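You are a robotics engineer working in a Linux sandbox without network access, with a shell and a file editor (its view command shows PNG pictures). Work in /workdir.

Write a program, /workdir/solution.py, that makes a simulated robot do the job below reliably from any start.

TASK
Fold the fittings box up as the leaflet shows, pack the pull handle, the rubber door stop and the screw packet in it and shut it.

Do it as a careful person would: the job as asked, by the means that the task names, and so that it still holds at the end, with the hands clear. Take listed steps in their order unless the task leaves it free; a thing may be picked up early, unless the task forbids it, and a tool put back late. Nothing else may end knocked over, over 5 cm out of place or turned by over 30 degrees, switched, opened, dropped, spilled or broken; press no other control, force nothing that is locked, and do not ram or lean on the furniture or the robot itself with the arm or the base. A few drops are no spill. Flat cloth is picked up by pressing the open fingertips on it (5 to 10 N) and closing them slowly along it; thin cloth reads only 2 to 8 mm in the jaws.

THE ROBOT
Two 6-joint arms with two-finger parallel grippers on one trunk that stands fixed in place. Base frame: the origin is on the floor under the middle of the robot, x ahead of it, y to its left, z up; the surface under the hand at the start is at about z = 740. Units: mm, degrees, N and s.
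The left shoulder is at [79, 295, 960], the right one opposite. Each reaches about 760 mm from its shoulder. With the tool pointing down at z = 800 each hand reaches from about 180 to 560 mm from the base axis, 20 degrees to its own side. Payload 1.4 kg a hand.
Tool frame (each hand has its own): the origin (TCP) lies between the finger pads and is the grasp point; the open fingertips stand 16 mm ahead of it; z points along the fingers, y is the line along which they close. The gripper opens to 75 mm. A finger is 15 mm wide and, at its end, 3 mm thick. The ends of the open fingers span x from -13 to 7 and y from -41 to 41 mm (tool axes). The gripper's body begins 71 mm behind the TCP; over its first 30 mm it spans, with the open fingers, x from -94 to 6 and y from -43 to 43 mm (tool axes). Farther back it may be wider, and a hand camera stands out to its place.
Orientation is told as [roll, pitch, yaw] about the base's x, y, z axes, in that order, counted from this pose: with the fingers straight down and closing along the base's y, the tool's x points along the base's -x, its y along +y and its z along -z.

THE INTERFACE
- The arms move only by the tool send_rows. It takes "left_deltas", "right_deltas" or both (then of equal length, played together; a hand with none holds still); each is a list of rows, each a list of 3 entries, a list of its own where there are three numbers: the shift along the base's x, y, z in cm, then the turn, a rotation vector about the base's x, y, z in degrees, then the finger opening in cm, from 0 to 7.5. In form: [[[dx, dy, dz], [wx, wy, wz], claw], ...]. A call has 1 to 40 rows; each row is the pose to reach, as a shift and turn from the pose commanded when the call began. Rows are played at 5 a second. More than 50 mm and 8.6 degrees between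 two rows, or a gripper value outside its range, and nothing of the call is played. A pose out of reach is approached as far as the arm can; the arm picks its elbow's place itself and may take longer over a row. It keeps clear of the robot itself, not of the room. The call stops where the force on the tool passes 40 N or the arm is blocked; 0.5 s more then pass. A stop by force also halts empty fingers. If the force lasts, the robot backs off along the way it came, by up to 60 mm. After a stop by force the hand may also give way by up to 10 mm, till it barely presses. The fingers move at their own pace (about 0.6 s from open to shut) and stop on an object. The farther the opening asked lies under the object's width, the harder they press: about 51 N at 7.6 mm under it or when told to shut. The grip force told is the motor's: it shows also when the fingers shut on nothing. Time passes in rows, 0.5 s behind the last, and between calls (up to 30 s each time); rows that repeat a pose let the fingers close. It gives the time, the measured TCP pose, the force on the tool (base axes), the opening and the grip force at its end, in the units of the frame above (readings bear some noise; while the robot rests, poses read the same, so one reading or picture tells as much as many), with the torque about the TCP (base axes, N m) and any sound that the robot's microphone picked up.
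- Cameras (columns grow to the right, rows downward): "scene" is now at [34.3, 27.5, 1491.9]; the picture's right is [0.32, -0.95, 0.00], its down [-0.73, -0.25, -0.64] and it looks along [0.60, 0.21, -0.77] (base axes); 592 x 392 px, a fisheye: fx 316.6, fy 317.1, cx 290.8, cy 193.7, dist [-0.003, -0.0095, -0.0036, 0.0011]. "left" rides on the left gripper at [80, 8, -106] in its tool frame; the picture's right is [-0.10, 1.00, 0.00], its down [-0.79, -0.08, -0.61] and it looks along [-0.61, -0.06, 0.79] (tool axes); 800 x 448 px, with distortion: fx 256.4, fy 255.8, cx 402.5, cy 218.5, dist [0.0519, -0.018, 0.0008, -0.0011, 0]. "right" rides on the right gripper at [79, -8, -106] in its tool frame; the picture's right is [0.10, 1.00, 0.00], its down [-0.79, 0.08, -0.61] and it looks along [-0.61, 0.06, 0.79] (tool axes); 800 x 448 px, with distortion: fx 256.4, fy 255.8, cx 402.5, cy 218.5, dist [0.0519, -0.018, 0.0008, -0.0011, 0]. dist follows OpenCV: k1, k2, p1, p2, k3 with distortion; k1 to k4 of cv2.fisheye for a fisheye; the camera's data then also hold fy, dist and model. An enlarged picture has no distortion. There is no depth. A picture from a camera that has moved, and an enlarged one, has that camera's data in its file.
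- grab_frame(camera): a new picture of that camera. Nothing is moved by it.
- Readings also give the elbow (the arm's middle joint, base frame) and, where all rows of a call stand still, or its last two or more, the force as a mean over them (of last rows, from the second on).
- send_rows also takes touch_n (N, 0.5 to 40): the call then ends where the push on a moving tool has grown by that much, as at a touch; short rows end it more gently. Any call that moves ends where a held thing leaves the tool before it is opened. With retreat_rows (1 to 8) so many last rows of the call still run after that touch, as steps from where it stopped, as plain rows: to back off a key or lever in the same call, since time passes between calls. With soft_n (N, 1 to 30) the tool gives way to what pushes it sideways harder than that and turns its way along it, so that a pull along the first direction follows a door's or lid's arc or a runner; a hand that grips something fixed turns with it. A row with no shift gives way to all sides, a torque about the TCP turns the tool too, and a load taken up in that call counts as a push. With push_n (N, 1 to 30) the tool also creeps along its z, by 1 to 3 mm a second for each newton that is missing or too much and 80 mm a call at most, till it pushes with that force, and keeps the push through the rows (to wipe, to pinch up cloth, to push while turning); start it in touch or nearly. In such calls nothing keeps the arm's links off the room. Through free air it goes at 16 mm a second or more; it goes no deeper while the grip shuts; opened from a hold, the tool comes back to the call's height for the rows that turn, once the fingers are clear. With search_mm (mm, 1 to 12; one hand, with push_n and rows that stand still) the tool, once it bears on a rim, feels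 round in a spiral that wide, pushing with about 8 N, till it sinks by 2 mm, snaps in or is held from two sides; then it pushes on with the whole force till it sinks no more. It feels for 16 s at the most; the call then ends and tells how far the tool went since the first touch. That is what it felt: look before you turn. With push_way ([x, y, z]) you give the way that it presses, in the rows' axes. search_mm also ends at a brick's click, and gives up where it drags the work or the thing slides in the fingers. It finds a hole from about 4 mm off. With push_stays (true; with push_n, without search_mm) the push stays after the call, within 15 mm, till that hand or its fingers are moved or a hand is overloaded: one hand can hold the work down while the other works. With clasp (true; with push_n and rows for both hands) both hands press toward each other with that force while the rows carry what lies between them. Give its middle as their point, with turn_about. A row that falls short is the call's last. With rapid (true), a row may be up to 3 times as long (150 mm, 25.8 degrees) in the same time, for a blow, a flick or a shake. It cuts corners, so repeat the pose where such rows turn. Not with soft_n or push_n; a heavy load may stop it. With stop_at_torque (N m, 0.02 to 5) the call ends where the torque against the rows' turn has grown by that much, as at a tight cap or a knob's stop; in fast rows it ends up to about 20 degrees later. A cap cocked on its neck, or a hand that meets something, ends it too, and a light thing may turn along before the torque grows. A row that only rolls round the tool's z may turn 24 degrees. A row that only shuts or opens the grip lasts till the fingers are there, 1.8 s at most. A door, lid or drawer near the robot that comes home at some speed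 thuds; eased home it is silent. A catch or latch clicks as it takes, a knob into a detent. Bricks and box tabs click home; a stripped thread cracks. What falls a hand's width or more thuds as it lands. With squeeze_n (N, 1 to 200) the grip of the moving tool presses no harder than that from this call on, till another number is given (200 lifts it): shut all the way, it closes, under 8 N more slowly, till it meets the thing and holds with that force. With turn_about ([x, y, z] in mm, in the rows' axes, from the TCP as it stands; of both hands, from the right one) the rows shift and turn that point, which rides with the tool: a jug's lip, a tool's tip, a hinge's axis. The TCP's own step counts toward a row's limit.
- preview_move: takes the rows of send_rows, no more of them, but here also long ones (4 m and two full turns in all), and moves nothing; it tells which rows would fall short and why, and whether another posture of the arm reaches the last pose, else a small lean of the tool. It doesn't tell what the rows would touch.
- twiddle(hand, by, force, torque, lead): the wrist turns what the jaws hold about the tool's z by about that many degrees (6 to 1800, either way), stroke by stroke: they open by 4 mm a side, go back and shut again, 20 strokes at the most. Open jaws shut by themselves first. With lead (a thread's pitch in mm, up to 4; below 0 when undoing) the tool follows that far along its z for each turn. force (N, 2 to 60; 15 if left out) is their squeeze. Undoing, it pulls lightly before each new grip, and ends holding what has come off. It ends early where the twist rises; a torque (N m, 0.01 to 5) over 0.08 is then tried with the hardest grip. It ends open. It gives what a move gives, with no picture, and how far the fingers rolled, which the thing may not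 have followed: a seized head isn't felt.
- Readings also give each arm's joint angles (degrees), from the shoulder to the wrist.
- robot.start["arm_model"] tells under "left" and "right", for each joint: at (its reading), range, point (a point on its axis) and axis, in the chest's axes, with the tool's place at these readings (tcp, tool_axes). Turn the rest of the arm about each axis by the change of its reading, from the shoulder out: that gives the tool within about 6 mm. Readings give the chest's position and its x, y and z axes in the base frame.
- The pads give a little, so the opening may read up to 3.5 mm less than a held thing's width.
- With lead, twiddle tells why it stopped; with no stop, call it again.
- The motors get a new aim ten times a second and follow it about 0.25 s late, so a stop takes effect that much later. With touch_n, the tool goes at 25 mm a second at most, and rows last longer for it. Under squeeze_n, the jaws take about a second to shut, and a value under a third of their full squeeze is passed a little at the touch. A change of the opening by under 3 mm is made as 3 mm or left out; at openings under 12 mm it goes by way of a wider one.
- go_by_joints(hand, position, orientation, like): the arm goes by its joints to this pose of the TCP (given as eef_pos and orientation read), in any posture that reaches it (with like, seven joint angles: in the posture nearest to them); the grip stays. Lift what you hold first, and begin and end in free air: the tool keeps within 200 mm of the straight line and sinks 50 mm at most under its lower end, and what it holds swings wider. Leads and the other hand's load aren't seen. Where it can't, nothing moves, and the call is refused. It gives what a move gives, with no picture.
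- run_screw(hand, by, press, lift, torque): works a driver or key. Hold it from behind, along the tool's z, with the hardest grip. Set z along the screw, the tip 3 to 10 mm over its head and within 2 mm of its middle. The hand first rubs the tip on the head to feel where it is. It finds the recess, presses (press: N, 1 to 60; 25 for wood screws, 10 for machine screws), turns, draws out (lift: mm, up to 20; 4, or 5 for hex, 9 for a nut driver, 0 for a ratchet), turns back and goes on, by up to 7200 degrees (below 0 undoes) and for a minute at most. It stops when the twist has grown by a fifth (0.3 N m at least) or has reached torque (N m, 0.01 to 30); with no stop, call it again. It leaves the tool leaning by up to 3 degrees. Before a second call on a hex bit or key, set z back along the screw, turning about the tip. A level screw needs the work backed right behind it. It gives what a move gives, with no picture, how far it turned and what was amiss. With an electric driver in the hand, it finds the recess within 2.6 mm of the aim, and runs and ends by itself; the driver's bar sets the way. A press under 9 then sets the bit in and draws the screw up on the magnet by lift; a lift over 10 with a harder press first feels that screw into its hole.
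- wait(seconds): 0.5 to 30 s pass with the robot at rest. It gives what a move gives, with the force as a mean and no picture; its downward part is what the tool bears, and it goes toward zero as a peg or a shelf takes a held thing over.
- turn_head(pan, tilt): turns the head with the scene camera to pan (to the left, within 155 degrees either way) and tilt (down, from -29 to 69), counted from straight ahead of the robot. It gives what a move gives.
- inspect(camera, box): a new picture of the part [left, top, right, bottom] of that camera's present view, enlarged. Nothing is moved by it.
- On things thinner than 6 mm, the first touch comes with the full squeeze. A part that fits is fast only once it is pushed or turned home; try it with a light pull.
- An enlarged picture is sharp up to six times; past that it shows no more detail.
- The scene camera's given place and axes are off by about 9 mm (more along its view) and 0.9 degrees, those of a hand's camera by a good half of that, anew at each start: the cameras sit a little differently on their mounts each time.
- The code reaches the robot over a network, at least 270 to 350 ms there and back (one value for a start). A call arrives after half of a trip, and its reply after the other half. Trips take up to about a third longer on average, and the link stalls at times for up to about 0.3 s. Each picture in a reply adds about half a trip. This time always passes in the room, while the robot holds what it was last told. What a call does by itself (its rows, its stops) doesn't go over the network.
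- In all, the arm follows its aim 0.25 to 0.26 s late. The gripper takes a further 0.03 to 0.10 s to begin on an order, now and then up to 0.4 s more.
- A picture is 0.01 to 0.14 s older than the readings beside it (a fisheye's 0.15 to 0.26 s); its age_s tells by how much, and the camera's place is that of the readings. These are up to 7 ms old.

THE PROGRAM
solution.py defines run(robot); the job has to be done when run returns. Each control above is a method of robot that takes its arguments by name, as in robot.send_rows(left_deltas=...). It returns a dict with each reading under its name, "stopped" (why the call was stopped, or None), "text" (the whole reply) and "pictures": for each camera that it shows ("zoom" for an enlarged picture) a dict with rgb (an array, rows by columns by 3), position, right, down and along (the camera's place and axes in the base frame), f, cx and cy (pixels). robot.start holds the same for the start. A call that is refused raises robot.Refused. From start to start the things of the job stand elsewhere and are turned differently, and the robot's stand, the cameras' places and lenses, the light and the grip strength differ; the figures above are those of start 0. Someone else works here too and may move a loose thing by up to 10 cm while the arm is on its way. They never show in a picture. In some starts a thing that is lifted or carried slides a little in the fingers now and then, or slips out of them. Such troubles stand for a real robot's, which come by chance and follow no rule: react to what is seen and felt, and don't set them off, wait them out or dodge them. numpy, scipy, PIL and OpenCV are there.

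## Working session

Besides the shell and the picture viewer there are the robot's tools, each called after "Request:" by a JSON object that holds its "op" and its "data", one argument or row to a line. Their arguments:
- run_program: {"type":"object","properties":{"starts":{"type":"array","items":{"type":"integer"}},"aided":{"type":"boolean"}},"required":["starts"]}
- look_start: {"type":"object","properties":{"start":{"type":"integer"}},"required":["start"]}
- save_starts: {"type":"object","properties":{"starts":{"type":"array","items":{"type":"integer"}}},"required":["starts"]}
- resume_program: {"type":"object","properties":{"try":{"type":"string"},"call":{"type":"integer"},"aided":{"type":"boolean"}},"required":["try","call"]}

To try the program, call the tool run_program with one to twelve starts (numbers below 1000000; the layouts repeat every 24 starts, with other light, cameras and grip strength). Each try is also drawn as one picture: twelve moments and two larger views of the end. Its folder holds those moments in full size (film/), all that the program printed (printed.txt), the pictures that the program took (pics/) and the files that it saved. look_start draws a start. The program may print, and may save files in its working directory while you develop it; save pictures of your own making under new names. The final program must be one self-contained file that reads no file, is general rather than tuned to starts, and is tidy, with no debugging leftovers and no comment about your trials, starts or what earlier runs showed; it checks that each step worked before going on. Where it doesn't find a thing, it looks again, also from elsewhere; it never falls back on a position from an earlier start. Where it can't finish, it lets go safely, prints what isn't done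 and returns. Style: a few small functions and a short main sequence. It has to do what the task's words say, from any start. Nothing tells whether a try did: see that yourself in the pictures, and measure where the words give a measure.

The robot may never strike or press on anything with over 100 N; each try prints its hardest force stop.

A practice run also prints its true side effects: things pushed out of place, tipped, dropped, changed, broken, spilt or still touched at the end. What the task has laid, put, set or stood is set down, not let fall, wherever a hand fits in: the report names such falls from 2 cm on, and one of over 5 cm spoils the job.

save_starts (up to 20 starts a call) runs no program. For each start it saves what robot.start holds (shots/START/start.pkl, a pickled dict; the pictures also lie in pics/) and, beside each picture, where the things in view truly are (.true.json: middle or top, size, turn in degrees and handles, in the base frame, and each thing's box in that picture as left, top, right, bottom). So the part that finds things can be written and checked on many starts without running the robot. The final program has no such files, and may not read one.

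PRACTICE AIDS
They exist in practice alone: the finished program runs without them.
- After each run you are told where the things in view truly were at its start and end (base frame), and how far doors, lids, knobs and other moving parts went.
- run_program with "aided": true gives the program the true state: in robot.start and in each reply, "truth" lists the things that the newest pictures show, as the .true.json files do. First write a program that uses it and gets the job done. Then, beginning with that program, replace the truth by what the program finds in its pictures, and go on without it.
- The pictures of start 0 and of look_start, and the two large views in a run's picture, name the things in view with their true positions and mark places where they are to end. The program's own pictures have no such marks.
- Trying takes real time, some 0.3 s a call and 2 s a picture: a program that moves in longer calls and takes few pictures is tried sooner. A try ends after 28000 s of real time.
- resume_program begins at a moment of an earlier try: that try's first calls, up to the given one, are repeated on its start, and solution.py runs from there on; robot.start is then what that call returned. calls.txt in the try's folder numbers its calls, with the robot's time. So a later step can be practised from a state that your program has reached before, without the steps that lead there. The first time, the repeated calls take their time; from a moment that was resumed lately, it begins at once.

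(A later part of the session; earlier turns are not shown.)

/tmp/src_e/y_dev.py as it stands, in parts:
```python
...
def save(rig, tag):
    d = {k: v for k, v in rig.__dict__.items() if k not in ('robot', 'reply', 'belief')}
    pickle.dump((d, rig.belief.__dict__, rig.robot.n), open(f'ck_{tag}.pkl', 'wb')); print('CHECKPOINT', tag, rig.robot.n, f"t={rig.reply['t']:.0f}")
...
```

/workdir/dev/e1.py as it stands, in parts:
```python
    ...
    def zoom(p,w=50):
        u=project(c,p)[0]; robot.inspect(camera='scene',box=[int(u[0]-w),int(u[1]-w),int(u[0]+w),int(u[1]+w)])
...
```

View /workdir/m.png

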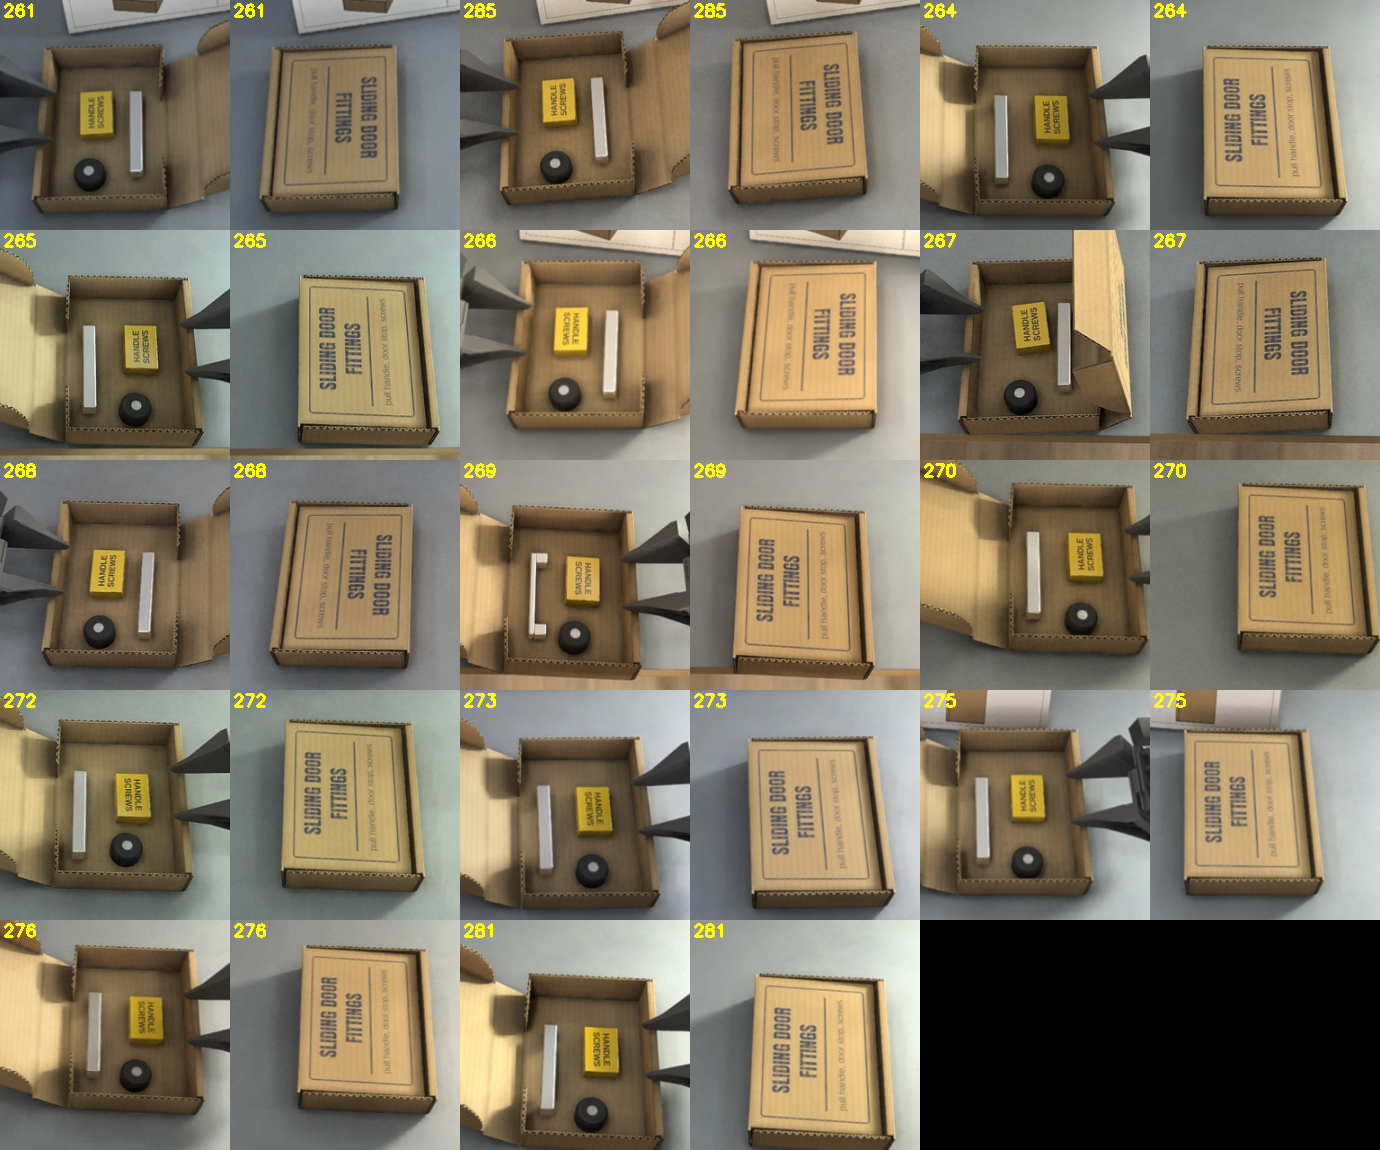

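```bash
cd /workdir && ls runs/099_start269 runs/099_start267 && ls runs/099_start267/pics | grep zoom.png | tail -5 && ls runs/099_start268/pics | grep zoom.png | tail -5 && ls runs/099_start269/pics | grep png && wc -l runs/099_start26[6789]/calls.txt && ls *.png | head -50; ls src; sed -n '/^def run/,$p' solution.py
```

```text
runs/099_start267:
calls.txt
film
film.png
pics
printed.txt
solution.py

runs/099_start269:
calls.txt
film
film.png
pics
printed.txt
solution.py
408_zoom.png
410_zoom.png
416_zoom.png
419_zoom.png
439_zoom.png
344_zoom.png
346_zoom.png
347_zoom.png
350_zoom.png
370_zoom.png
000_left.png
000_right.png
000_scene.png
004_scene.png
005_zoom.png
009_left.png
010_right.png
013_left.png
014_right.png
017_left.png
018_right.png
021_left.png
022_right.png
025_left.png
026_right.png
029_left.png
030_right.png
033_zoom.png
034_zoom.png
035_scene.png
036_zoom.png
037_zoom.png
043_left.png
045_left.png
059_zoom.png
060_scene.png
061_zoom.png
062_zoom.png
064_scene.png
072_zoom.png
079_zoom.png
083_zoom.png
102_zoom.png
118_zoom.png
123_zoom.png
124_zoom.png
135_zoom.png
136_zoom.png
146_zoom.png
151_zoom.png
152_zoom.png
162_zoom.png
163_zoom.png
174_zoom.png
178_zoom.png
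191_zoom.png
201_zoom.png
215_zoom.png
225_zoom.png
229_zoom.png
245_zoom.png
261_zoom.png
265_zoom.png
277_zoom.png
282_zoom.png
290_zoom.png
297_zoom.png
300_zoom.png
301_scene.png
302_zoom.png
303_zoom.png
306_left.png
308_left.png
319_zoom.png
320_scene.png
321_zoom.png
322_zoom.png
325_left.png
327_left.png
337_zoom.png
338_scene.png
339_zoom.png
340_zoom.png
343_right.png
345_right.png
355_zoom.png
356_scene.png
357_zoom.png
358_zoom.png
361_right.png
363_right.png
372_zoom.png
373_scene.png
374_zoom.png
375_zoom.png
378_zoom.png
398_zoom.png
  352 runs/099_start266/calls.txt
  387 runs/099_start267/calls.txt
  322 runs/099_start268/calls.txt
  349 runs/099_start269/calls.txt
 1410 total
m.png
m0.png
m1.png
a_model.py
b_sight.py
c_rig.py
d_look.py
e_things.py
f_fold.py
g_shut.py
x_main.py
y_dev.py
z_run.py
def run(robot):
    rig = Rig(robot)
    try:
        for step in [calibrate] + STEPS:
            attempt(rig, step)
    except (Failed, robot.Refused) as trouble:
        print(f"Not done from '{step.__name__}' on: {trouble}")
    hands_aside(rig)
```

```bash
cd /workdir && grep -n "^def \|^class \|^    def " solution.py | sed -n '1,220p'; sed -n 1,40p solution.py
```

```text
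21:class Failed(Exception):
25:def turn(vector):
30:def turn_of(matrix):
34:def unit(vectors):
50:def shoulder(hand):
54:def chain(hand, q):
64:def tool_pose(hand, q):
69:def joint_angles(hand, tcp, frame):
83:def levers(hand, q, point):
89:def weight_torques(hand, q):
96:def bulk(hand, q):
103:def read_joints(reply, hand):
114:def whole(*half):
143:def fold(angles):
155:def on_panels(placed, flat, numbers):
160:def hangs_on(name, names):
164:def rim_points(spacing=6):
178:def rim_of(names):
182:def within(outline, points):
190:def panel_seen(placed, eye, points, before=-np.inf):
203:def block(length, width, *heights):
207:def rings(*sizes):
232:def on_end(thing):
236:def laid_at(place, points):
241:def girth(thing, margin=0):
253:def project(camera, points):
270:def shift_for(camera, point, pixels, freedom):
280:def sample(image, pixels):
284:def tones(rgb):
293:def in_picture(shot, pixels):
297:def likeness(name, rgb):
306:def rises(image):
314:def outline_match(camera, edges, thing, place, reach, power=1):
330:def distance_from(mask):
334:def bare_table(rgb, seed):
346:def dark_tip(brown, near):
357:class Belief:
360:    def __init__(self, place, mirror, brink=0):
373:    def get(self, name):
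376:    def frame(self):
381:    def angles(self):
384:    def reset(self, index, value, doubt):
389:    def set_folds(self, angles):
393:    def fix_robot(self):
399:    def joint_error(self, hand, q, ways):
404:    def camera(self, shot):
419:    def rim(self, flat, panels=RIM_PANEL):
423:    def to_base(self, points):
427:    def to_box(self, points):
431:    def pixels(self, shot, points):
434:    def hidden(self, shot, points):
452:    def plan(self, shot, middle, half, step, height):
462:    def brown_plan(self, shot, step):
468:    def search_brink(self, shot):
474:    def search_box(self, shot, yaws, step=4):
489:    def search_things(self, shot, spots, things):
505:    def check_thing(self, shot, thing, shift):
515:    def evidence(self, shot, angles):
532:    def edges(self, shot, reach):
553:    def fingertips(self, shot):
558:    def learn_mount(self, shots):
567:    def update(self, shots, reaches):
577:    def solve(self, start, firmness, terms, scale):
587:    def slopes(self, shot, misfit):
606:def key(at=None, head=None, lean=None, gap=None, pad=None, force=(0, 0, 0)):
619:def attitude(head, lean):
623:def head_and_lean(frame):
629:def pace(ways, speed):
644:def allowed(hand, q):
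654:class Rig:
657:    def __init__(self, robot):
666:    def as_key(self, hand, q, gap, pad):
673:    def base_key(self, point, frame, gap=None):
678:    def hands(self):
682:    def angle(self, name):
685:    def pinning(self):
688:    def gap(self, hand):
691:    def where(self, hand, pad=None):
696:    def berth(self, hand, q, margin):
703:    def motor_aim(self, hand, row):
714:    def move(self, ways, speed=40, hold=0, **options):
739:    def delta(self, hand, start, row):
743:    def play(self, rows, options):
762:    def after_cut(self, why, moved, rest):
776:    def settle(self, hand):
786:    def grasp(self, hand, squeeze):
793:    def insist(self, hand, way, most):
802:    def shoot(self, name, middle=None, half=None):
829:def withdraw(rig, hand, *further):
835:def make_way(rig, hand):
840:def within_reach(rig, hand, point, frame=UPRIGHT, gap=None):
851:def above_shoulder(rig, hand, out=300):
855:def hands_aside(rig):
866:def box_picture(rig):
870:def fit_box(rig, unsure=()):
875:    def fit_from(start, reaches):
888:def find_box(rig):
901:def find_driver(rig):
908:def viewpoint(rig, hand, at, head, lean):
915:def fit_views(belief, views):
930:def calibrate(rig):
950:def look(rig, *choices):
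970:def work_place(rig):
976:def out_of_place(rig):
980:def slide_box(rig, goal):
1009:class Table:
1012:    def __init__(self, rig):
1026:    def read(self, field, points):
1029:    def room(self, thing, also_free=False):
1034:    def trust(self, thing):
1038:    def free_to(self):
1043:    def in_the_way(self, thing):
1046:    def clear_height(self, start, end):
1051:    def spare_spot(self, grip):
1064:def find_things(rig, table, missed):
1088:def hand_parts(opening):
1095:def grips_on(thing):
1111:def plan_grips(rig, table, thing, things):
1130:def holds(rig, hand):
1134:def clear_of_body(rig, grip):
1142:def raised(rig, hand, point, frame, height):
1146:def pick_up(rig, table, grips):
1165:def set_down(rig, table, grip, point, frame):
1179:def landing_pitch(grip):
1186:def move_aside(rig, table, grip):
1190:def picked_up(rig, wanted):
1211:def clear_table(rig):
1218:def place_box(rig, edge=0):
1231:def packed(rig, thing):
1236:def pack(rig):
1248:def on_panel(name, flat, angles):
1254:def hold(rig, hand, at, lean, press=22, edge=0):
1264:def outer_pad(head, way, gap):
1268:def rolled(head, lean, way, angle):
1273:def start_fold(rig, hand, edge, way, depth, head, lean, roll=47):
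1292:def press_over(rig, hand, name, spot, goal, peak):
1306:def bend(rig, hand, name, edge, poses, force, head, lean, wedge=2):
1327:def sweep(name, first, last, count=10):
1331:def any_fold(name):
1335:def between(names, *stages):
1340:def fold_panel(rig, hand, name, edge, head, lean, peak, force, least):
1355:def fold_sides(rig):
1362:def swing_ear(rig, hand, name, lever):
1377:def pinch_ear(rig, hand, name, width):
1387:def fold_ears(rig, hand, end, width, least):
1403:def fold_back_ears(rig):
1409:def fold_front_ears(rig):
1421:def raise_front(rig, hand):
1431:def along_top(wall, top, depth=58, gap=None):
1437:def crease_top(rig, hand):
1450:def on_inner(*stages):
1456:def roll_over(rig, hand):
1472:def lock_tabs(rig, hand):
1485:def tuck_front(rig, hand):
1494:def bear_on_front(rig, hand, force):
1500:def fold_front(rig):
1514:def fold_wings(rig):
1521:def fold_flap(rig):
1528:def lift_lid(rig, hand):
1541:def lid_slope(rig):
1546:def on_lid(back, lid, reach, push):
1552:def raise_back(rig):
1577:def astride(lid, reach, tilt, along=0, down=0):
1583:def prop(push):
1588:def against_prop(rig, *stages):
1593:def bring_lid_over(rig):
1610:def tuck_flap(rig):
1625:def lid_is_down(rig, ajar):
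1634:def shut(rig):
1655:def let_go(rig):
1661:def attempt(rig, step, tries=3):
1677:def run(robot):
"""Folds the fittings box, packs the pull handle, the door stop and the screw packet in it and shuts it.

The flat blank, whose shape is known, serves to calibrate the arms and cameras. Then one hand pins the card while the
other folds it, and the head's camera checks each fold. Units: mm, degrees, N."""
import re
from collections import namedtuple
from copy import deepcopy
from itertools import product

import cv2
import numpy as np
from scipy.ndimage import map_coordinates
from scipy.spatial import KDTree
from scipy.spatial.distance import cdist
from scipy.spatial.transform import Rotation

TABLE = 740.0
X, Y, Z = np.eye(3)


class Failed(Exception):
    """A step could not be done."""


def turn(vector):
    """Rotation matrix of a rotation vector in degrees."""
    return cv2.Rodrigues(np.radians(np.asarray(vector, float)))[0]


def turn_of(matrix):
    return Rotation.from_matrix(matrix).as_rotvec(degrees=True)


def unit(vectors):
    return vectors / (np.linalg.norm(vectors, axis=-1, keepdims=True) + 1e-9)


# ---------------------------------------------------------------- the arms

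SIDE = {"left": 1, "right": -1}
```

```bash
cd /workdir && sed -n '1208,1247p;1403,1420p;1498,1684p' solution.py
```

```text
    raise Failed(f"the {grips[0].thing.name} could not be brought to its place")


def clear_table(rig):
    """Moves things that lie in the box's room to within easy reach beside it."""
    for table, grip in picked_up(rig, Table.in_the_way):
        move_aside(rig, table, grip)
    rig.free_to = Table(rig).free_to()


def place_box(rig, edge=0):
    """Draws the box to its work place, or so much nearer that a finger has room beyond the edge at this u.

    A second draw aims past the place by what the box lagged behind the fingers."""
    rig.work_x = np.clip(rig.free_to - edge - 5, WORK_X - 38, WORK_X)
    goal = work_place(rig)
    for lag in (0, 0.7, 0.7, 1, 1):
        if out_of_place(rig) > 1:
            slide_box(rig, goal + lag * np.clip(goal - rig.belief.get("place"), (-20, -20, -5), (20, 20, 5)))
    if out_of_place(rig) > 1:
        raise Failed("the box could not be drawn into reach")


def packed(rig, thing):
    """If a thing was laid in the box and lies there, clear of where the flap and the wings come down."""
    return thing.name in rig.laid and (abs(rig.belief.to_box(girth(thing))[:, :2] - (0, 10)) < (86, 64)).all()


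def pack(rig):
    """Lays the things in the box; one that has to be taken at a slant is first put down within easy reach."""
    for table, grip in picked_up(rig, lambda _, thing: on_end(thing) or not packed(rig, thing)):
        frame = turn(rig.belief.get("place")[2] * Z) @ attitude(180, ((grip.pitch + 3 * PACKING_PITCH) / 4, 0))
        if grip.pitch > 20 or on_end(grip.thing):
            move_aside(rig, table, grip)
        elif set_down(rig, table, grip, rig.belief.to_base((*PLACES_IN_BOX[grip.thing.name], CARD + 1)), frame):
            rig.laid.add(grip.thing.name)


# ---------------------------------------------------------------- folding

def fold_back_ears(rig):
    front, back = rig.hands()
    hold(rig, front, (-15, -28), 30, 14)
    fold_ears(rig, back, "back", width=12, least=85)


def fold_front_ears(rig):
    """These ears are left to spring out a little, so that they lie against the front wall when it comes up."""
    front, back = rig.hands()
    hold(rig, back, (-15, 55), -38, 14)
    fold_ears(rig, front, "front", width=31, least=64)


FRONT = ("front", "top", "inner")
LOCKED = {"front": 90, "top": 80, "inner": 100, "near side": 90, "far side": 90, "near front ear": 90, "far front ear": 90}
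UNLOCKED = [dict(zip(FRONT, (wall, 0.7 * curl, 0.3 * curl))) for wall in range(0, 80, 4) for curl in range(0, 140, 10)]




def fold_front(rig):
    front, back = rig.hands()
    hold(rig, back, (-20, 55), -42)
    if rig.angle("front") < 25:
        raise_front(rig, front)
    if sum(rig.angle(name) for name in FRONT) < 78:
        crease_top(rig, front)
    if rig.angle("front") < 90:
        tuck_front(rig, front)
    bear_on_front(rig, front, 27)
    if not rig.clicked:
        raise Failed("the front wall's tabs did not click home")


def fold_wings(rig):
    front, back = rig.hands()
    for name, u in (("far wing", 138), ("near wing", -138)):
        hold(rig, front, (-15, 136), 25, edge=u)
        fold_panel(rig, back, name, (u, 228), 90, (0, -20), peak=168, force=8, least=84)


def fold_flap(rig):
    """The flap is only half folded: its spring against the front wall is what keeps the lid shut."""
    front, back = rig.hands()
    hold(rig, front, (-15, -12), 32)
    fold_panel(rig, back, "flap", (-15, 310), 180, (0, 0), peak=93, force=3, least=40)


def lift_lid(rig, hand):
    """Takes the standing flap and draws the lid and the back wall up by it, so that a finger fits under them."""
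    flap = max(rig.angle("flap"), 50)
    path = [key(on_panel("flap", [-30, 292, 1.5], {"back": a, "lid": -max(0, a - 40) / 2, "flap": flap})[0],
                *rolled(180, (10, 0), Y, min(a, 20 + a / 2) + flap - 90)) for a in np.linspace(lid_slope(rig), 64, 9)]
    rig.move({hand: [key(path[0][AT] + 50 * turn(flap * X) @ Y, path[0][HEAD], path[0][LEAN], 40, 0), path[0]]})
    rig.grasp(hand, 20)
    rig.move({hand: path}, 30, hold=1)
    rig.move({hand: path[:2:-1]}, 30)
    rig.move({hand: [key(gap=40)]}, hold=1)
    rig.move({hand: [key(path[3][AT] + (0, 5, 40)), key(path[3][AT] + (0, 90, 30))]})


def lid_slope(rig):
    _, v, z = on_panel("lid", [0, 268.5, 0], rig.belief.angles())[0]
    return np.degrees(np.arctan2(z, v - 76.5))


def on_lid(back, lid, reach, push):
    """A fingertip on the lid's outside at these folds, so far from its crease."""
    at, frame = on_panel("lid", [-10, 125.6 + reach, -3], {"back": back, "lid": lid})
    return key(at, 180, (0, -52), 0, 0, push * frame[:, 2])


def raise_back(rig):
    """Reaches under the lid and pushes on it near its crease, which brings the back wall up."""
    front, back = rig.hands()
    hold(rig, front, (-15, 30), 36, 16)
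    if lid_slope(rig) < 10:
        lift_lid(rig, back)
        look(rig, OPEN)
    if lid_slope(rig) < 10:
        raise Failed("the lid does not stay off the table")
    rig.move({back: [key((-70, 345, 110), 180, (0, -25), 0, 0), key((-75, 305, 16), lean=(0, -52))]})
    rig.move({back: [key((-10, 238, 14)), key((-10, 212, 62)), on_lid(42, 14, 100, 0), on_lid(52, 22, 90, 0),
                     on_lid(55, 22, 35, 0)]}, 22)
    rig.move({back: [on_lid(70, 20, 30, 2), on_lid(92, 20, 30, 3)]}, 18, hold=1)
    rig.move({back: [key((-10, 120, 60)), key((-10, 200, 40)), key((-40, 310, 50), lean=(0, -20))]}, 25)
    make_way(rig, back)
    look(rig, OPEN)
    if lid_slope(rig) < 28:
        raise Failed("the back wall does not stay up")


# ---------------------------------------------------------------- shutting

TUCKED = [{"back": back, "lid": slope - back, "flap": 268 - slope} for back in (80, 85, 90) for slope in range(168, 185, 2)]


def astride(lid, reach, tilt, along=0, down=0):
    """One finger on the lid, so far from its crease; the other lies beyond the lid's end, by tilt degrees lower."""
    at, frame = on_panel("lid", [-10, 125.6 + reach, -1], {"back": 90, "lid": lid})
    return key(at, 180, (0, lid + tilt - 90), 74, 37, frame @ (0, -along, down))


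def prop(push):
    """The shut fingers against the back wall."""
    return key((-10, 80, 38), 180, (0, -60), 0, 0, (0, -push, -push / 5))


def against_prop(rig, *stages):
    front, back = rig.hands()
    rig.move({front: [astride(*stage) for stage in stages], back: [prop(stage[3] + 1) for stage in stages]}, 10, hold=1)


def bring_lid_over(rig):
    """Swings the lid over the box while the other hand bears on the front wall; then that hand takes the lid over."""
    front, back = rig.hands()
    bear_on_front(rig, front, 12)
    look(rig)
    wall, lid = rig.angle("back"), rig.angle("lid")
    stages = between(("back", "lid", "reach", "push"), (wall - 15, lid, 112, 0), (88, max(lid, 8), 112, 1),
                     (90, max(lid, 44), 95, 1.5), (90, 58, 85, 2))
    rig.move({back: [key((-60, 345, 150), 180, (0, -25), 0, 0), key((-65, 300, 65), lean=(0, -52))]})
    rig.move({back: [on_lid(**stage) for stage in stages] + [key(force=-2 * Z)]}, 18)
    rig.move({front: [key((0, -60, 60)), key((-30, -105, 70), lean=(0, 40)), key((-30, -145, 130), 180, (0, 20), 74),
                      astride(48, 135, 62)]}, 25)
    rig.move({front: [astride(54, 122, 52), astride(60, 122, 45, down=1.2)]}, 12)
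    rig.move({back: [on_lid(90, 45, 80, 0), key((-10, 105, 70)), key((-10, 100, 38), lean=(0, -60))]}, 25)
    rig.move({back: [prop(0.5)]}, 12)


def tuck_flap(rig):
    """Bends the flap in till it lies along the finger, and lowers it behind the front wall; tells if it went in."""
    front, _ = rig.hands()
    against_prop(rig, (60, 118, 20, 0, 1.2), (59, 99, 10, 0.5, 1.5), (59, 88, 21, 1.5, 1.7))
    against_prop(rig, (59, 75, 26, 5, 2))
    for push, tilt in ((8, 25), (11, 28)):
        against_prop(rig, (60, 66, tilt, push, 2))
        against_prop(rig, (77, 66, 20, push, 2.5))
        against_prop(rig, (78, 72, 19, 0, 2), (79, 82, 15, 0, 2))
        against_prop(rig, (88, 84, -10, 0, 6))
        if rig.where(front)[2] < 64:
            return True
    return False


def lid_is_down(rig, ajar):
    """Looks at the lid; its slope is judged once the picture is lined up on the near wall's top edge."""
    shot, evidence = look(rig, TUCKED + ajar), rig.belief.evidence
    shot = max((dict(shot, position=shot["position"] + shift * X) for shift in range(-8, 9)),
               key=lambda view: evidence(view, {"near side": 90}))
    rig.belief.set_folds(max(TUCKED + ajar, key=lambda angles: evidence(shot, angles)))
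    return rig.angle("back") + rig.angle("lid") >= 174


def shut(rig):
    front, back = rig.hands()
    ajar = [{**folds, "flap": rig.angle("flap")} for folds in OPEN if folds["back"] < 67]
    bring_lid_over(rig)
    if tuck_flap(rig):
        against_prop(rig, (91, 84, -14, 0, 10))
        rig.move({back: [prop(5)]}, 8, hold=1)
    rig.move({back: [key((-10, 100, 40))]}, 12)
    for hand in (back, front):
        make_way(rig, hand)
    rig.robot.wait(seconds=5)
    if not lid_is_down(rig, ajar):
        raise Failed("the lid is not shut")


# ---------------------------------------------------------------- the job

STEPS = [clear_table, fold_sides, fold_back_ears, fold_front_ears, fold_front, fold_wings, fold_flap, raise_back,
         pack, shut]


def let_go(rig):
    for hand in SIDE:
        if rig.where(hand)[2] < 80:
            make_way(rig, hand)


def attempt(rig, step, tries=3):
    """Does a step; when it fails, looks at the box, draws it back to its place and does what is left of the step."""
    for done in range(tries):
        try:
            if done and step in STEPS[1:]:
                hands_aside(rig)
                look(rig)
                place_box(rig)
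            return step(rig)
        except Failed:
            if done == tries - 1:
                raise
        finally:
            let_go(rig)


def run(robot):
    rig = Rig(robot)
    try:
        for step in [calibrate] + STEPS:
            attempt(rig, step)
    except (Failed, robot.Refused) as trouble:
        print(f"Not done from '{step.__name__}' on: {trouble}")
    hands_aside(rig)
```

```bash
cd /workdir && ls runs | head -12; ls runs/001*/pics runs/000*/pics 2>/dev/null | grep png | head -30; ls dev pics | head -60
python3 - <<'E'
from PIL import Image, ImageDraw
fs=[f'runs/099_start269/pics/{n}' for n in ['302_zoom.png','308_left.png','319_zoom.png','327_left.png','337_zoom.png','355_zoom.png']]+[f'runs/099_start267/pics/{n}_zoom.png' for n in [408,410,416,419,439]]
W=Image.new('RGB',(1600,1050))
for k,f in enumerate(fs):
    im=Image.open(f).convert('RGB'); im.thumbnail((400,350)); ImageDraw.Draw(im).text((4,4),f[14:17]+' '+f[-13:],fill=(255,255,0)); W.paste(im,(k%4*400,k//4*350))
W.save('m0.png')
E
```

```text
003_start1
004_start1
005_start10
005_start12
005_start46
006_start12
007_start12
008_start12
008_start36
008_start60
008_start84
009_start12
dev:
base.py
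cal.pkl
cal.py
d_fold_051.py
dims.py
e1.py
e2.py
e3.py
e4.py
e5.py
e9_shut_ok.py
fitk.py
fr.py
g_shut_065.py
g_shut_066.py
mov.py
old1
pnp.py
rect.py
reg.py
tips.py

pics:
```

View /workdir/m0.png

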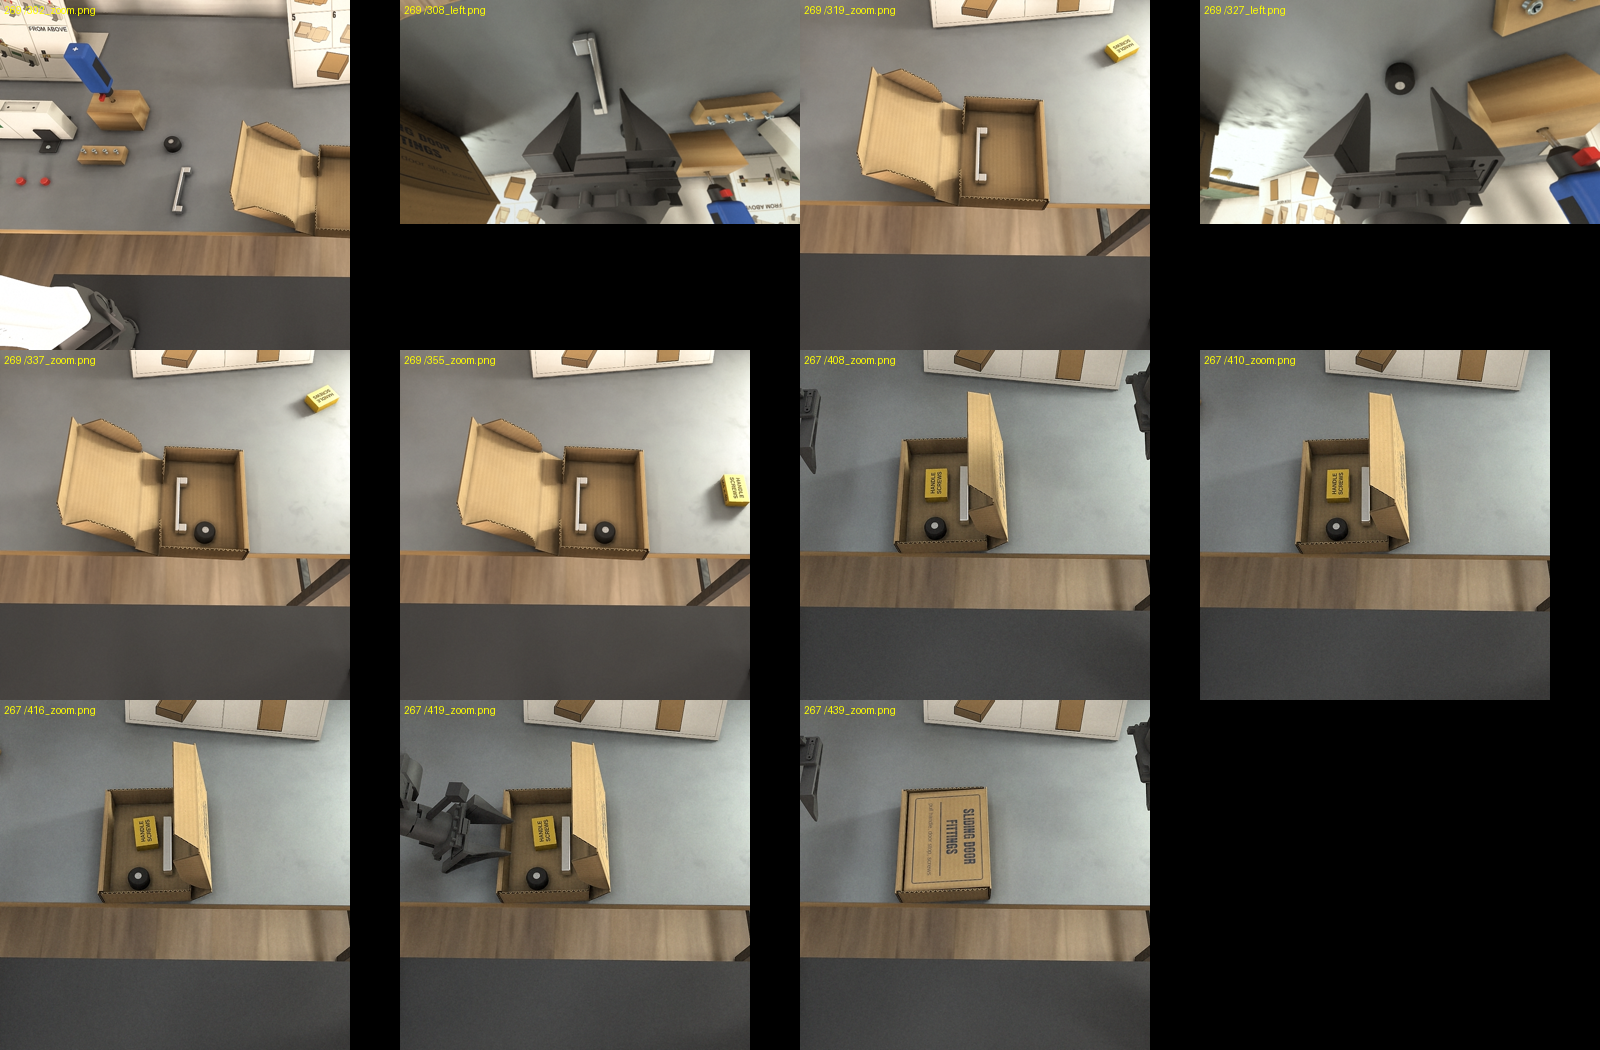

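```bash
cd /workdir && cat dev/e1.py | head -40; find . /tmp -iname "*leaf*" 2>/dev/null | head; ls runs/003_start1 runs/003_start1/pics | head -30; sed -n '1248,1354p' solution.py; grep -n "OPEN *=" -A2 solution.py; sed -n '108,160p' solution.py
```

```text
def run(robot):
    b=Bot(robot)
    robot.turn_head(pan=0,tilt=55)
    c=robot.grab_frame(camera='scene')['pictures']['scene']
    r=b.go(right=(None,),hold=2); print(r['text'], r.keys(), r['pictures'].keys()); b.show('right')
    def zoom(p,w=50):
        u=project(c,p)[0]; robot.inspect(camera='scene',box=[int(u[0]-w),int(u[1]-w),int(u[0]+w),int(u[1]+w)])
    zoom([489,-105,741],60); zoom([485,90,741],60)
    # tool z along +y, tool x up / sideways
    Ra=np.array([[0,0,1],[1,0,0],[0,1,0]],float).T
    Ra=rot('x',60)@DOWN
    b.go(right=([400,-100,1050],Ra,75)); b.show('right'); zoom(b.read('right')[0]-Ra[:,2]*70,70)
    b.go(right=(None,None,0),hold=3); b.show('right'); zoom(b.read('right')[0]-Ra[:,2]*70,70)
    Ra=rot('x',70)@rot('z',90)@DOWN
    b.go(right=([400,0,1050],Ra,0)); b.show('right'); zoom(b.read('right')[0]-Ra[:,2]*70,70)
    robot.grab_frame(camera='right')
    for a in (-40,-40,-50):
        Ra=Ra@rot('z',-a)
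        b.go(right=([400,0,1050],Ra,0)); b.show('right'); zoom(b.read('right')[0]-Ra[:,2]*70,70)
    b.go(right=(None,None,75),hold=3); b.show('right'); zoom(b.read('right')[0]-Ra[:,2]*70,70)
    Ra=rot('z',30)@DOWN
    b.go(right=([480,-100,820],Ra,0)); b.show('right')
    for z in (800,780,770,765,760,755,750,745,740,735,730,740,750,760,770,780):
        b.go(right=([480,-100,z],Ra,0),hold=2); b.show('right',z)
    for d in ([2,0,0],[4,0,0],[8,0,0],[16,0,0],[8,0,0],[4,0,0],[0,0,0],[0,4,0],[0,8,0],[0,16,0],[0,8,0],[0,0,0]):
        b.go(right=(np.add([480,-100,790],d),Ra,0),hold=2); b.show('right',d)
    r=robot.grab_frame(camera='right'); print([t['name'] for t in r['truth']])
    r=robot.grab_frame(camera='scene'); print([t['name'] for t in r['truth']])
    r=b.go(right=([480,-100,850],)); print([t['name'] for t in r.get('truth',[])])
runs/003_start1:
calls.txt
film
film.png
pics
printed.txt
solution.py

runs/003_start1/pics:
000_left.json
000_left.png
000_right.json
000_right.png
000_scene.json
000_scene.png
002_scene.json
002_scene.png
003_zoom.json
003_zoom.png
004_zoom.json
004_zoom.png
005_zoom.json
005_zoom.png
006_zoom.json
006_zoom.png
007_zoom.json
007_zoom.png
008_zoom.json
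008_zoom.png
def on_panel(name, flat, angles):
    """Where a point of the flat blank lies at these folds, and its panel's axes."""
    frame, shift = fold(angles)[name]
    return frame @ flat + shift, frame


def hold(rig, hand, at, lean, press=22, edge=0):
    """Brings the box to its work place and pins it to the table there with shut fingers."""
    place_box(rig, edge)
    if hand not in rig.pinning():
        at = np.array([*at, CARD])
        rig.move({hand: [key(at + 80 * Z, 180, (0, lean), 0, 0), key(at + 10 * Z)]})
        rig.move({hand: [key(at), key(force=-press * Z)]}, 12)
        look(rig)


def outer_pad(head, way, gap):
    return np.sign(attitude(head, (0, 0))[:, 1] @ way) * gap / 2


def rolled(head, lean, way, angle):
    """The heading and lean of a hand that has turned with a panel by this angle."""
    return head_and_lean(turn(np.cross(way, Z) * angle) @ attitude(head, lean))


def start_fold(rig, hand, edge, way, depth, head, lean, roll=47):
    """Catches a flat panel's edge with one finger, pins the card behind its crease with the other and rolls it up."""
    at, gap, press = np.array([*edge, CARD]) - (depth + 7) * way, depth + 15, -23 * Z - 4 * way
    pad = -outer_pad(head, way, gap)
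    rolling = [key(at + 4 * way, *rolled(head, lean, way, angle), depth - 12 if angle > 25 else 0, pad * depth / gap,
                   press + (Z + 0.4 * way) * angle / 5) for angle in (0, 12, 24, 33, roll)]
    for tilt in (-2, -1, -3, -2, 0):
        rig.move({hand: [key(at + 70 * Z, *rolled(head, lean, way, tilt), gap, pad), key(at + 10 * Z)]})
        rig.move({hand: [key(at), key(force=press), key(gap=0, force=press)]}, 10, hold=3, squeeze_n=19)
        rig.move({hand: rolling[:3]}, 28, hold=2)
        caught = rig.gap(hand) > depth - 16
        if caught:
            rig.move({hand: rolling[3:]}, 28, hold=1)
        rig.move({hand: [key(at + 4 * way + 3 * Z), key(gap=gap, pad=pad), key(at + 45 * Z, head, lean)]})
        if caught:
            return
    raise Failed("a panel's edge could not be lifted")


def press_over(rig, hand, name, spot, goal, peak):
    """Presses a standing panel on over in short steps, each from where it has got to and as hard as it needs."""
    _, crease, way, _ = PANELS[name]
    for _ in range(12):
        lever = rig.where(hand) - (*crease, CARD / 2)
        angle = 93 - np.degrees(np.arctan2(lever @ way, lever[2]))
        force = np.clip(np.linalg.norm(rig.last[hand][FORCE]) + (goal - angle) / 12, 2, 14)
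        if goal == peak and angle > peak - 4:
            return
        goal = min(angle + 18, peak)
        at, frame = on_panel(name, spot, {name: goal})
        rig.move({hand: [key(at, force=force * frame[:, 2])]}, 14)


def bend(rig, hand, name, edge, poses, force, head, lean, wedge=2):
    """Takes a panel's raised edge with the inside of the outer finger and carries it through these folds."""
    way, path = PANELS[name][2], []
    for share, angles in zip(np.linspace(0, 1, len(poses)), poses):
        at, frame = on_panel(name, [*edge, 0], angles)
        low = max(0, 1 - 2.5 * share)
        pose, finger = rolled(head, lean, way, -wedge * low), turn(np.cross(Z, way) * wedge * low) @ Z
        at = at - 2 * frame @ way - 10 * (finger if frame[:, 2] @ finger > 0 else frame @ way)
        push = min(2 * share, 0.25 + 0.75 * share) * Z - 0.45 * low * way
        path.append(key([*at[:2], max(at[2], 2)], *pose, force=force * frame @ push))
    at, rising = path[0][AT] + (11 + wedge / 5) * way, [angles[name] for angles in poses if angles[name] < 104]
    rig.move({hand: [key(at + 70 * Z, path[0][HEAD], path[0][LEAN], 70, outer_pad(head, way, 70)), key(at)]})
    rig.move({hand: path[:len(rising)]}, 14, hold=1)
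    if len(rising) < len(path):
        press_over(rig, hand, name, (*edge, 0) - 12 * way, rising[-1], poses[-1][name])
    else:
        rig.insist(hand, unit(path[-1][FORCE]), 2 * force)
    back = [key(waypoint[AT] + 2 * Z) for waypoint in path[-2:len(path) * 2 // 5 - 1:-1]]
    rig.move({hand: back + [key(back[-1][AT] + 10 * way), key(back[-1][AT] + 10 * way + 55 * Z)]}, 14)


def sweep(name, first, last, count=10):
    return [{name: angle} for angle in np.linspace(first, last, count)]


def any_fold(name):
    return sweep(name, -60, 140, 101) if name.endswith(" ear") else sweep(name, 0, 104, 53)


def between(names, *stages):
    steps = [np.linspace(a, b, 4)[:3] for a, b in zip(stages, stages[1:])] + [stages[-1:]]
    return [dict(zip(names, angles)) for angles in np.concatenate(steps)]


def fold_panel(rig, hand, name, edge, head, lean, peak, force, least):
    """Folds a flat panel so far over that it stays at the least angle or more when it has sprung back."""
    _, crease, way, _ = PANELS[name]
    for more in (0, 5, 10):
        if rig.angle(name) >= least:
            return
        if rig.angle(name) < 32:
            start_fold(rig, hand, edge, way, np.subtract(edge, crease) @ way[:2], head, lean)
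        bend(rig, hand, name, edge, sweep(name, 10, peak + more, 11), force, head, lean)
        make_way(rig, hand)
        look(rig, any_fold(name))
    if rig.angle(name) < least:
        raise Failed(f"the {name} does not stay up")


826:OPEN = [{"back": back, "lid": lid} for back in range(0, 91, 3) for lid in range(-9, min(back + 12, 82), 3)]
827-
828-
# ---------------------------------------------------------------- the blank
# Box axes: u across the blank, away from the robot; v along it, toward the lid; z up from the table.

CARD = 3.0


def whole(*half):
    return list(half) + [(-u, v) for u, v in half[::-1]]


# name: (parent, a point on its crease, the way from the crease into the panel, outline)
PANELS = {
    "base": (None, None, None, whole((101.5, -76.5), (101.5, 76.5))),
    "front": ("base", (0, -76.5), -Y, whole((103, -125.7), (103, -76.5))),
    "top": ("front", (0, -125.7), -Y, whole((99, -132.6), (99, -125.7))),
    "inner": ("top", (0, -132.6), -Y,
              whole((38, -178), (39, -181), (71, -181), (72, -178), (96.5, -178), (99, -132.6))),
    "back": ("base", (0, 76.5), Y, whole((103, 76.5), (103, 125.6))),
    "lid": ("back", (0, 125.6), Y, whole((97.5, 125.6), (97.5, 268.5))),
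    "flap": ("lid", (0, 268.5), Y, whole((92, 268.5), (81, 310))),
}
for _name, _s in (("far", 1), ("near", -1)):
    for _part, _parent, (_u, _v), _way, _outline in (
        (" side", "base", (101.5, 0), _s * X, [(101.5, -73.3), (150.5, -73.3), (150.5, 73.3), (101.5, 73.3)]),
        (" front ear", _name + " side", (126, -73.3), -Y,
         [(104, -73.3), (104, -131), (138, -131), (147.5, -113), (147.5, -73.3)]),
        (" back ear", _name + " side", (126, 73.3), Y,
         [(104, 73.3), (149, 73.3), (149, 111), (139, 131), (104, 131)]),
        (" wing", "lid", (96.9, 212), _s * X,
         [(96.9, 133), (105, 134), (117, 143), (129, 159), (138, 178), (138, 247.5), (96.9, 262.5)]),
    ):
        PANELS[_name + _part] = (_parent, (_s * _u, _v), _way, [(_s * u, v) for u, v in _outline[::_s]])
CREASES = list(PANELS)[1:]


def fold(angles):
    """For each panel, the turn and shift that take it from the flat blank to the folded box."""
    placed = {"base": (np.eye(3), np.zeros(3))}
    for name in CREASES:
        parent, crease, way, _ = PANELS[name]
        frame, shift = placed[parent]
        pivot = np.array([*crease, CARD / 2])
        bent = frame @ turn(np.cross(way, Z) * angles.get(name, 0))
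        placed[name] = (bent, shift + (frame - bent) @ pivot)
    return placed


def on_panels(placed, flat, numbers):
    frames, shifts = (np.array(a)[numbers] for a in zip(*placed.values()))
    return np.einsum("nij,nj->ni", frames, flat) + shifts


def hangs_on(name, names):
```

```bash
cd /workdir && python3 - <<'E'
from PIL import Image, ImageDraw
import glob
fs=[f'runs/099_start269/pics/{n}' for n in ['036_zoom.png','037_zoom.png','043_left.png','045_left.png','059_zoom.png','061_zoom.png']]
W=Image.new('RGB',(1650,1000))
for k,f in enumerate(fs):
    im=Image.open(f).convert('RGB'); im.thumbnail((550,500)); ImageDraw.Draw(im).text((4,4),f[-13:],fill=(255,255,0)); W.paste(im,(k%3*550,k//3*500))
W.save('m0.png')
fs=sorted(glob.glob('runs/003_start1/pics/*zoom.png'))[:8]
W=Image.new('RGB',(1800,900))
for k,f in enumerate(fs):
    im=Image.open(f).convert('RGB'); im.thumbnail((450,450)); ImageDraw.Draw(im).text((4,4),f[-13:],fill=(255,0,0)); W.paste(im,(k%4*450,k//4*450))
W.save('m1.png')
E
sed -n '30,58p' runs/099_start269/calls.txt | cut -c1-200
```

```text
30 71.0 s preview_move
31 76.9 s send_rows
32 77.3 s grab_frame
33 79.4 s send_rows
34 79.8 s grab_frame
35 81.9 s send_rows
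36 84.6 s send_rows
37 86.7 s send_rows
38 90.4 s send_rows
39 93.1 s send_rows
40 94.8 s send_rows
41 96.8 s send_rows
42 97.9 s go_by_joints
43 102.4 s send_rows
44 102.8 s inspect
45 103.4 s grab_frame
46 104.3 s inspect
47 109.7 s inspect
48 115.2 s grab_frame
49 121.6 s send_rows
50 126.9 s send_rows
51 129.4 s send_rows
52 130.5 s go_by_joints
53 135.0 s send_rows
54 135.3 s inspect
55 141.4 s send_rows
56 144.3 s send_rows
57 146.5 s send_rows
58 151.0 s send_rows
```

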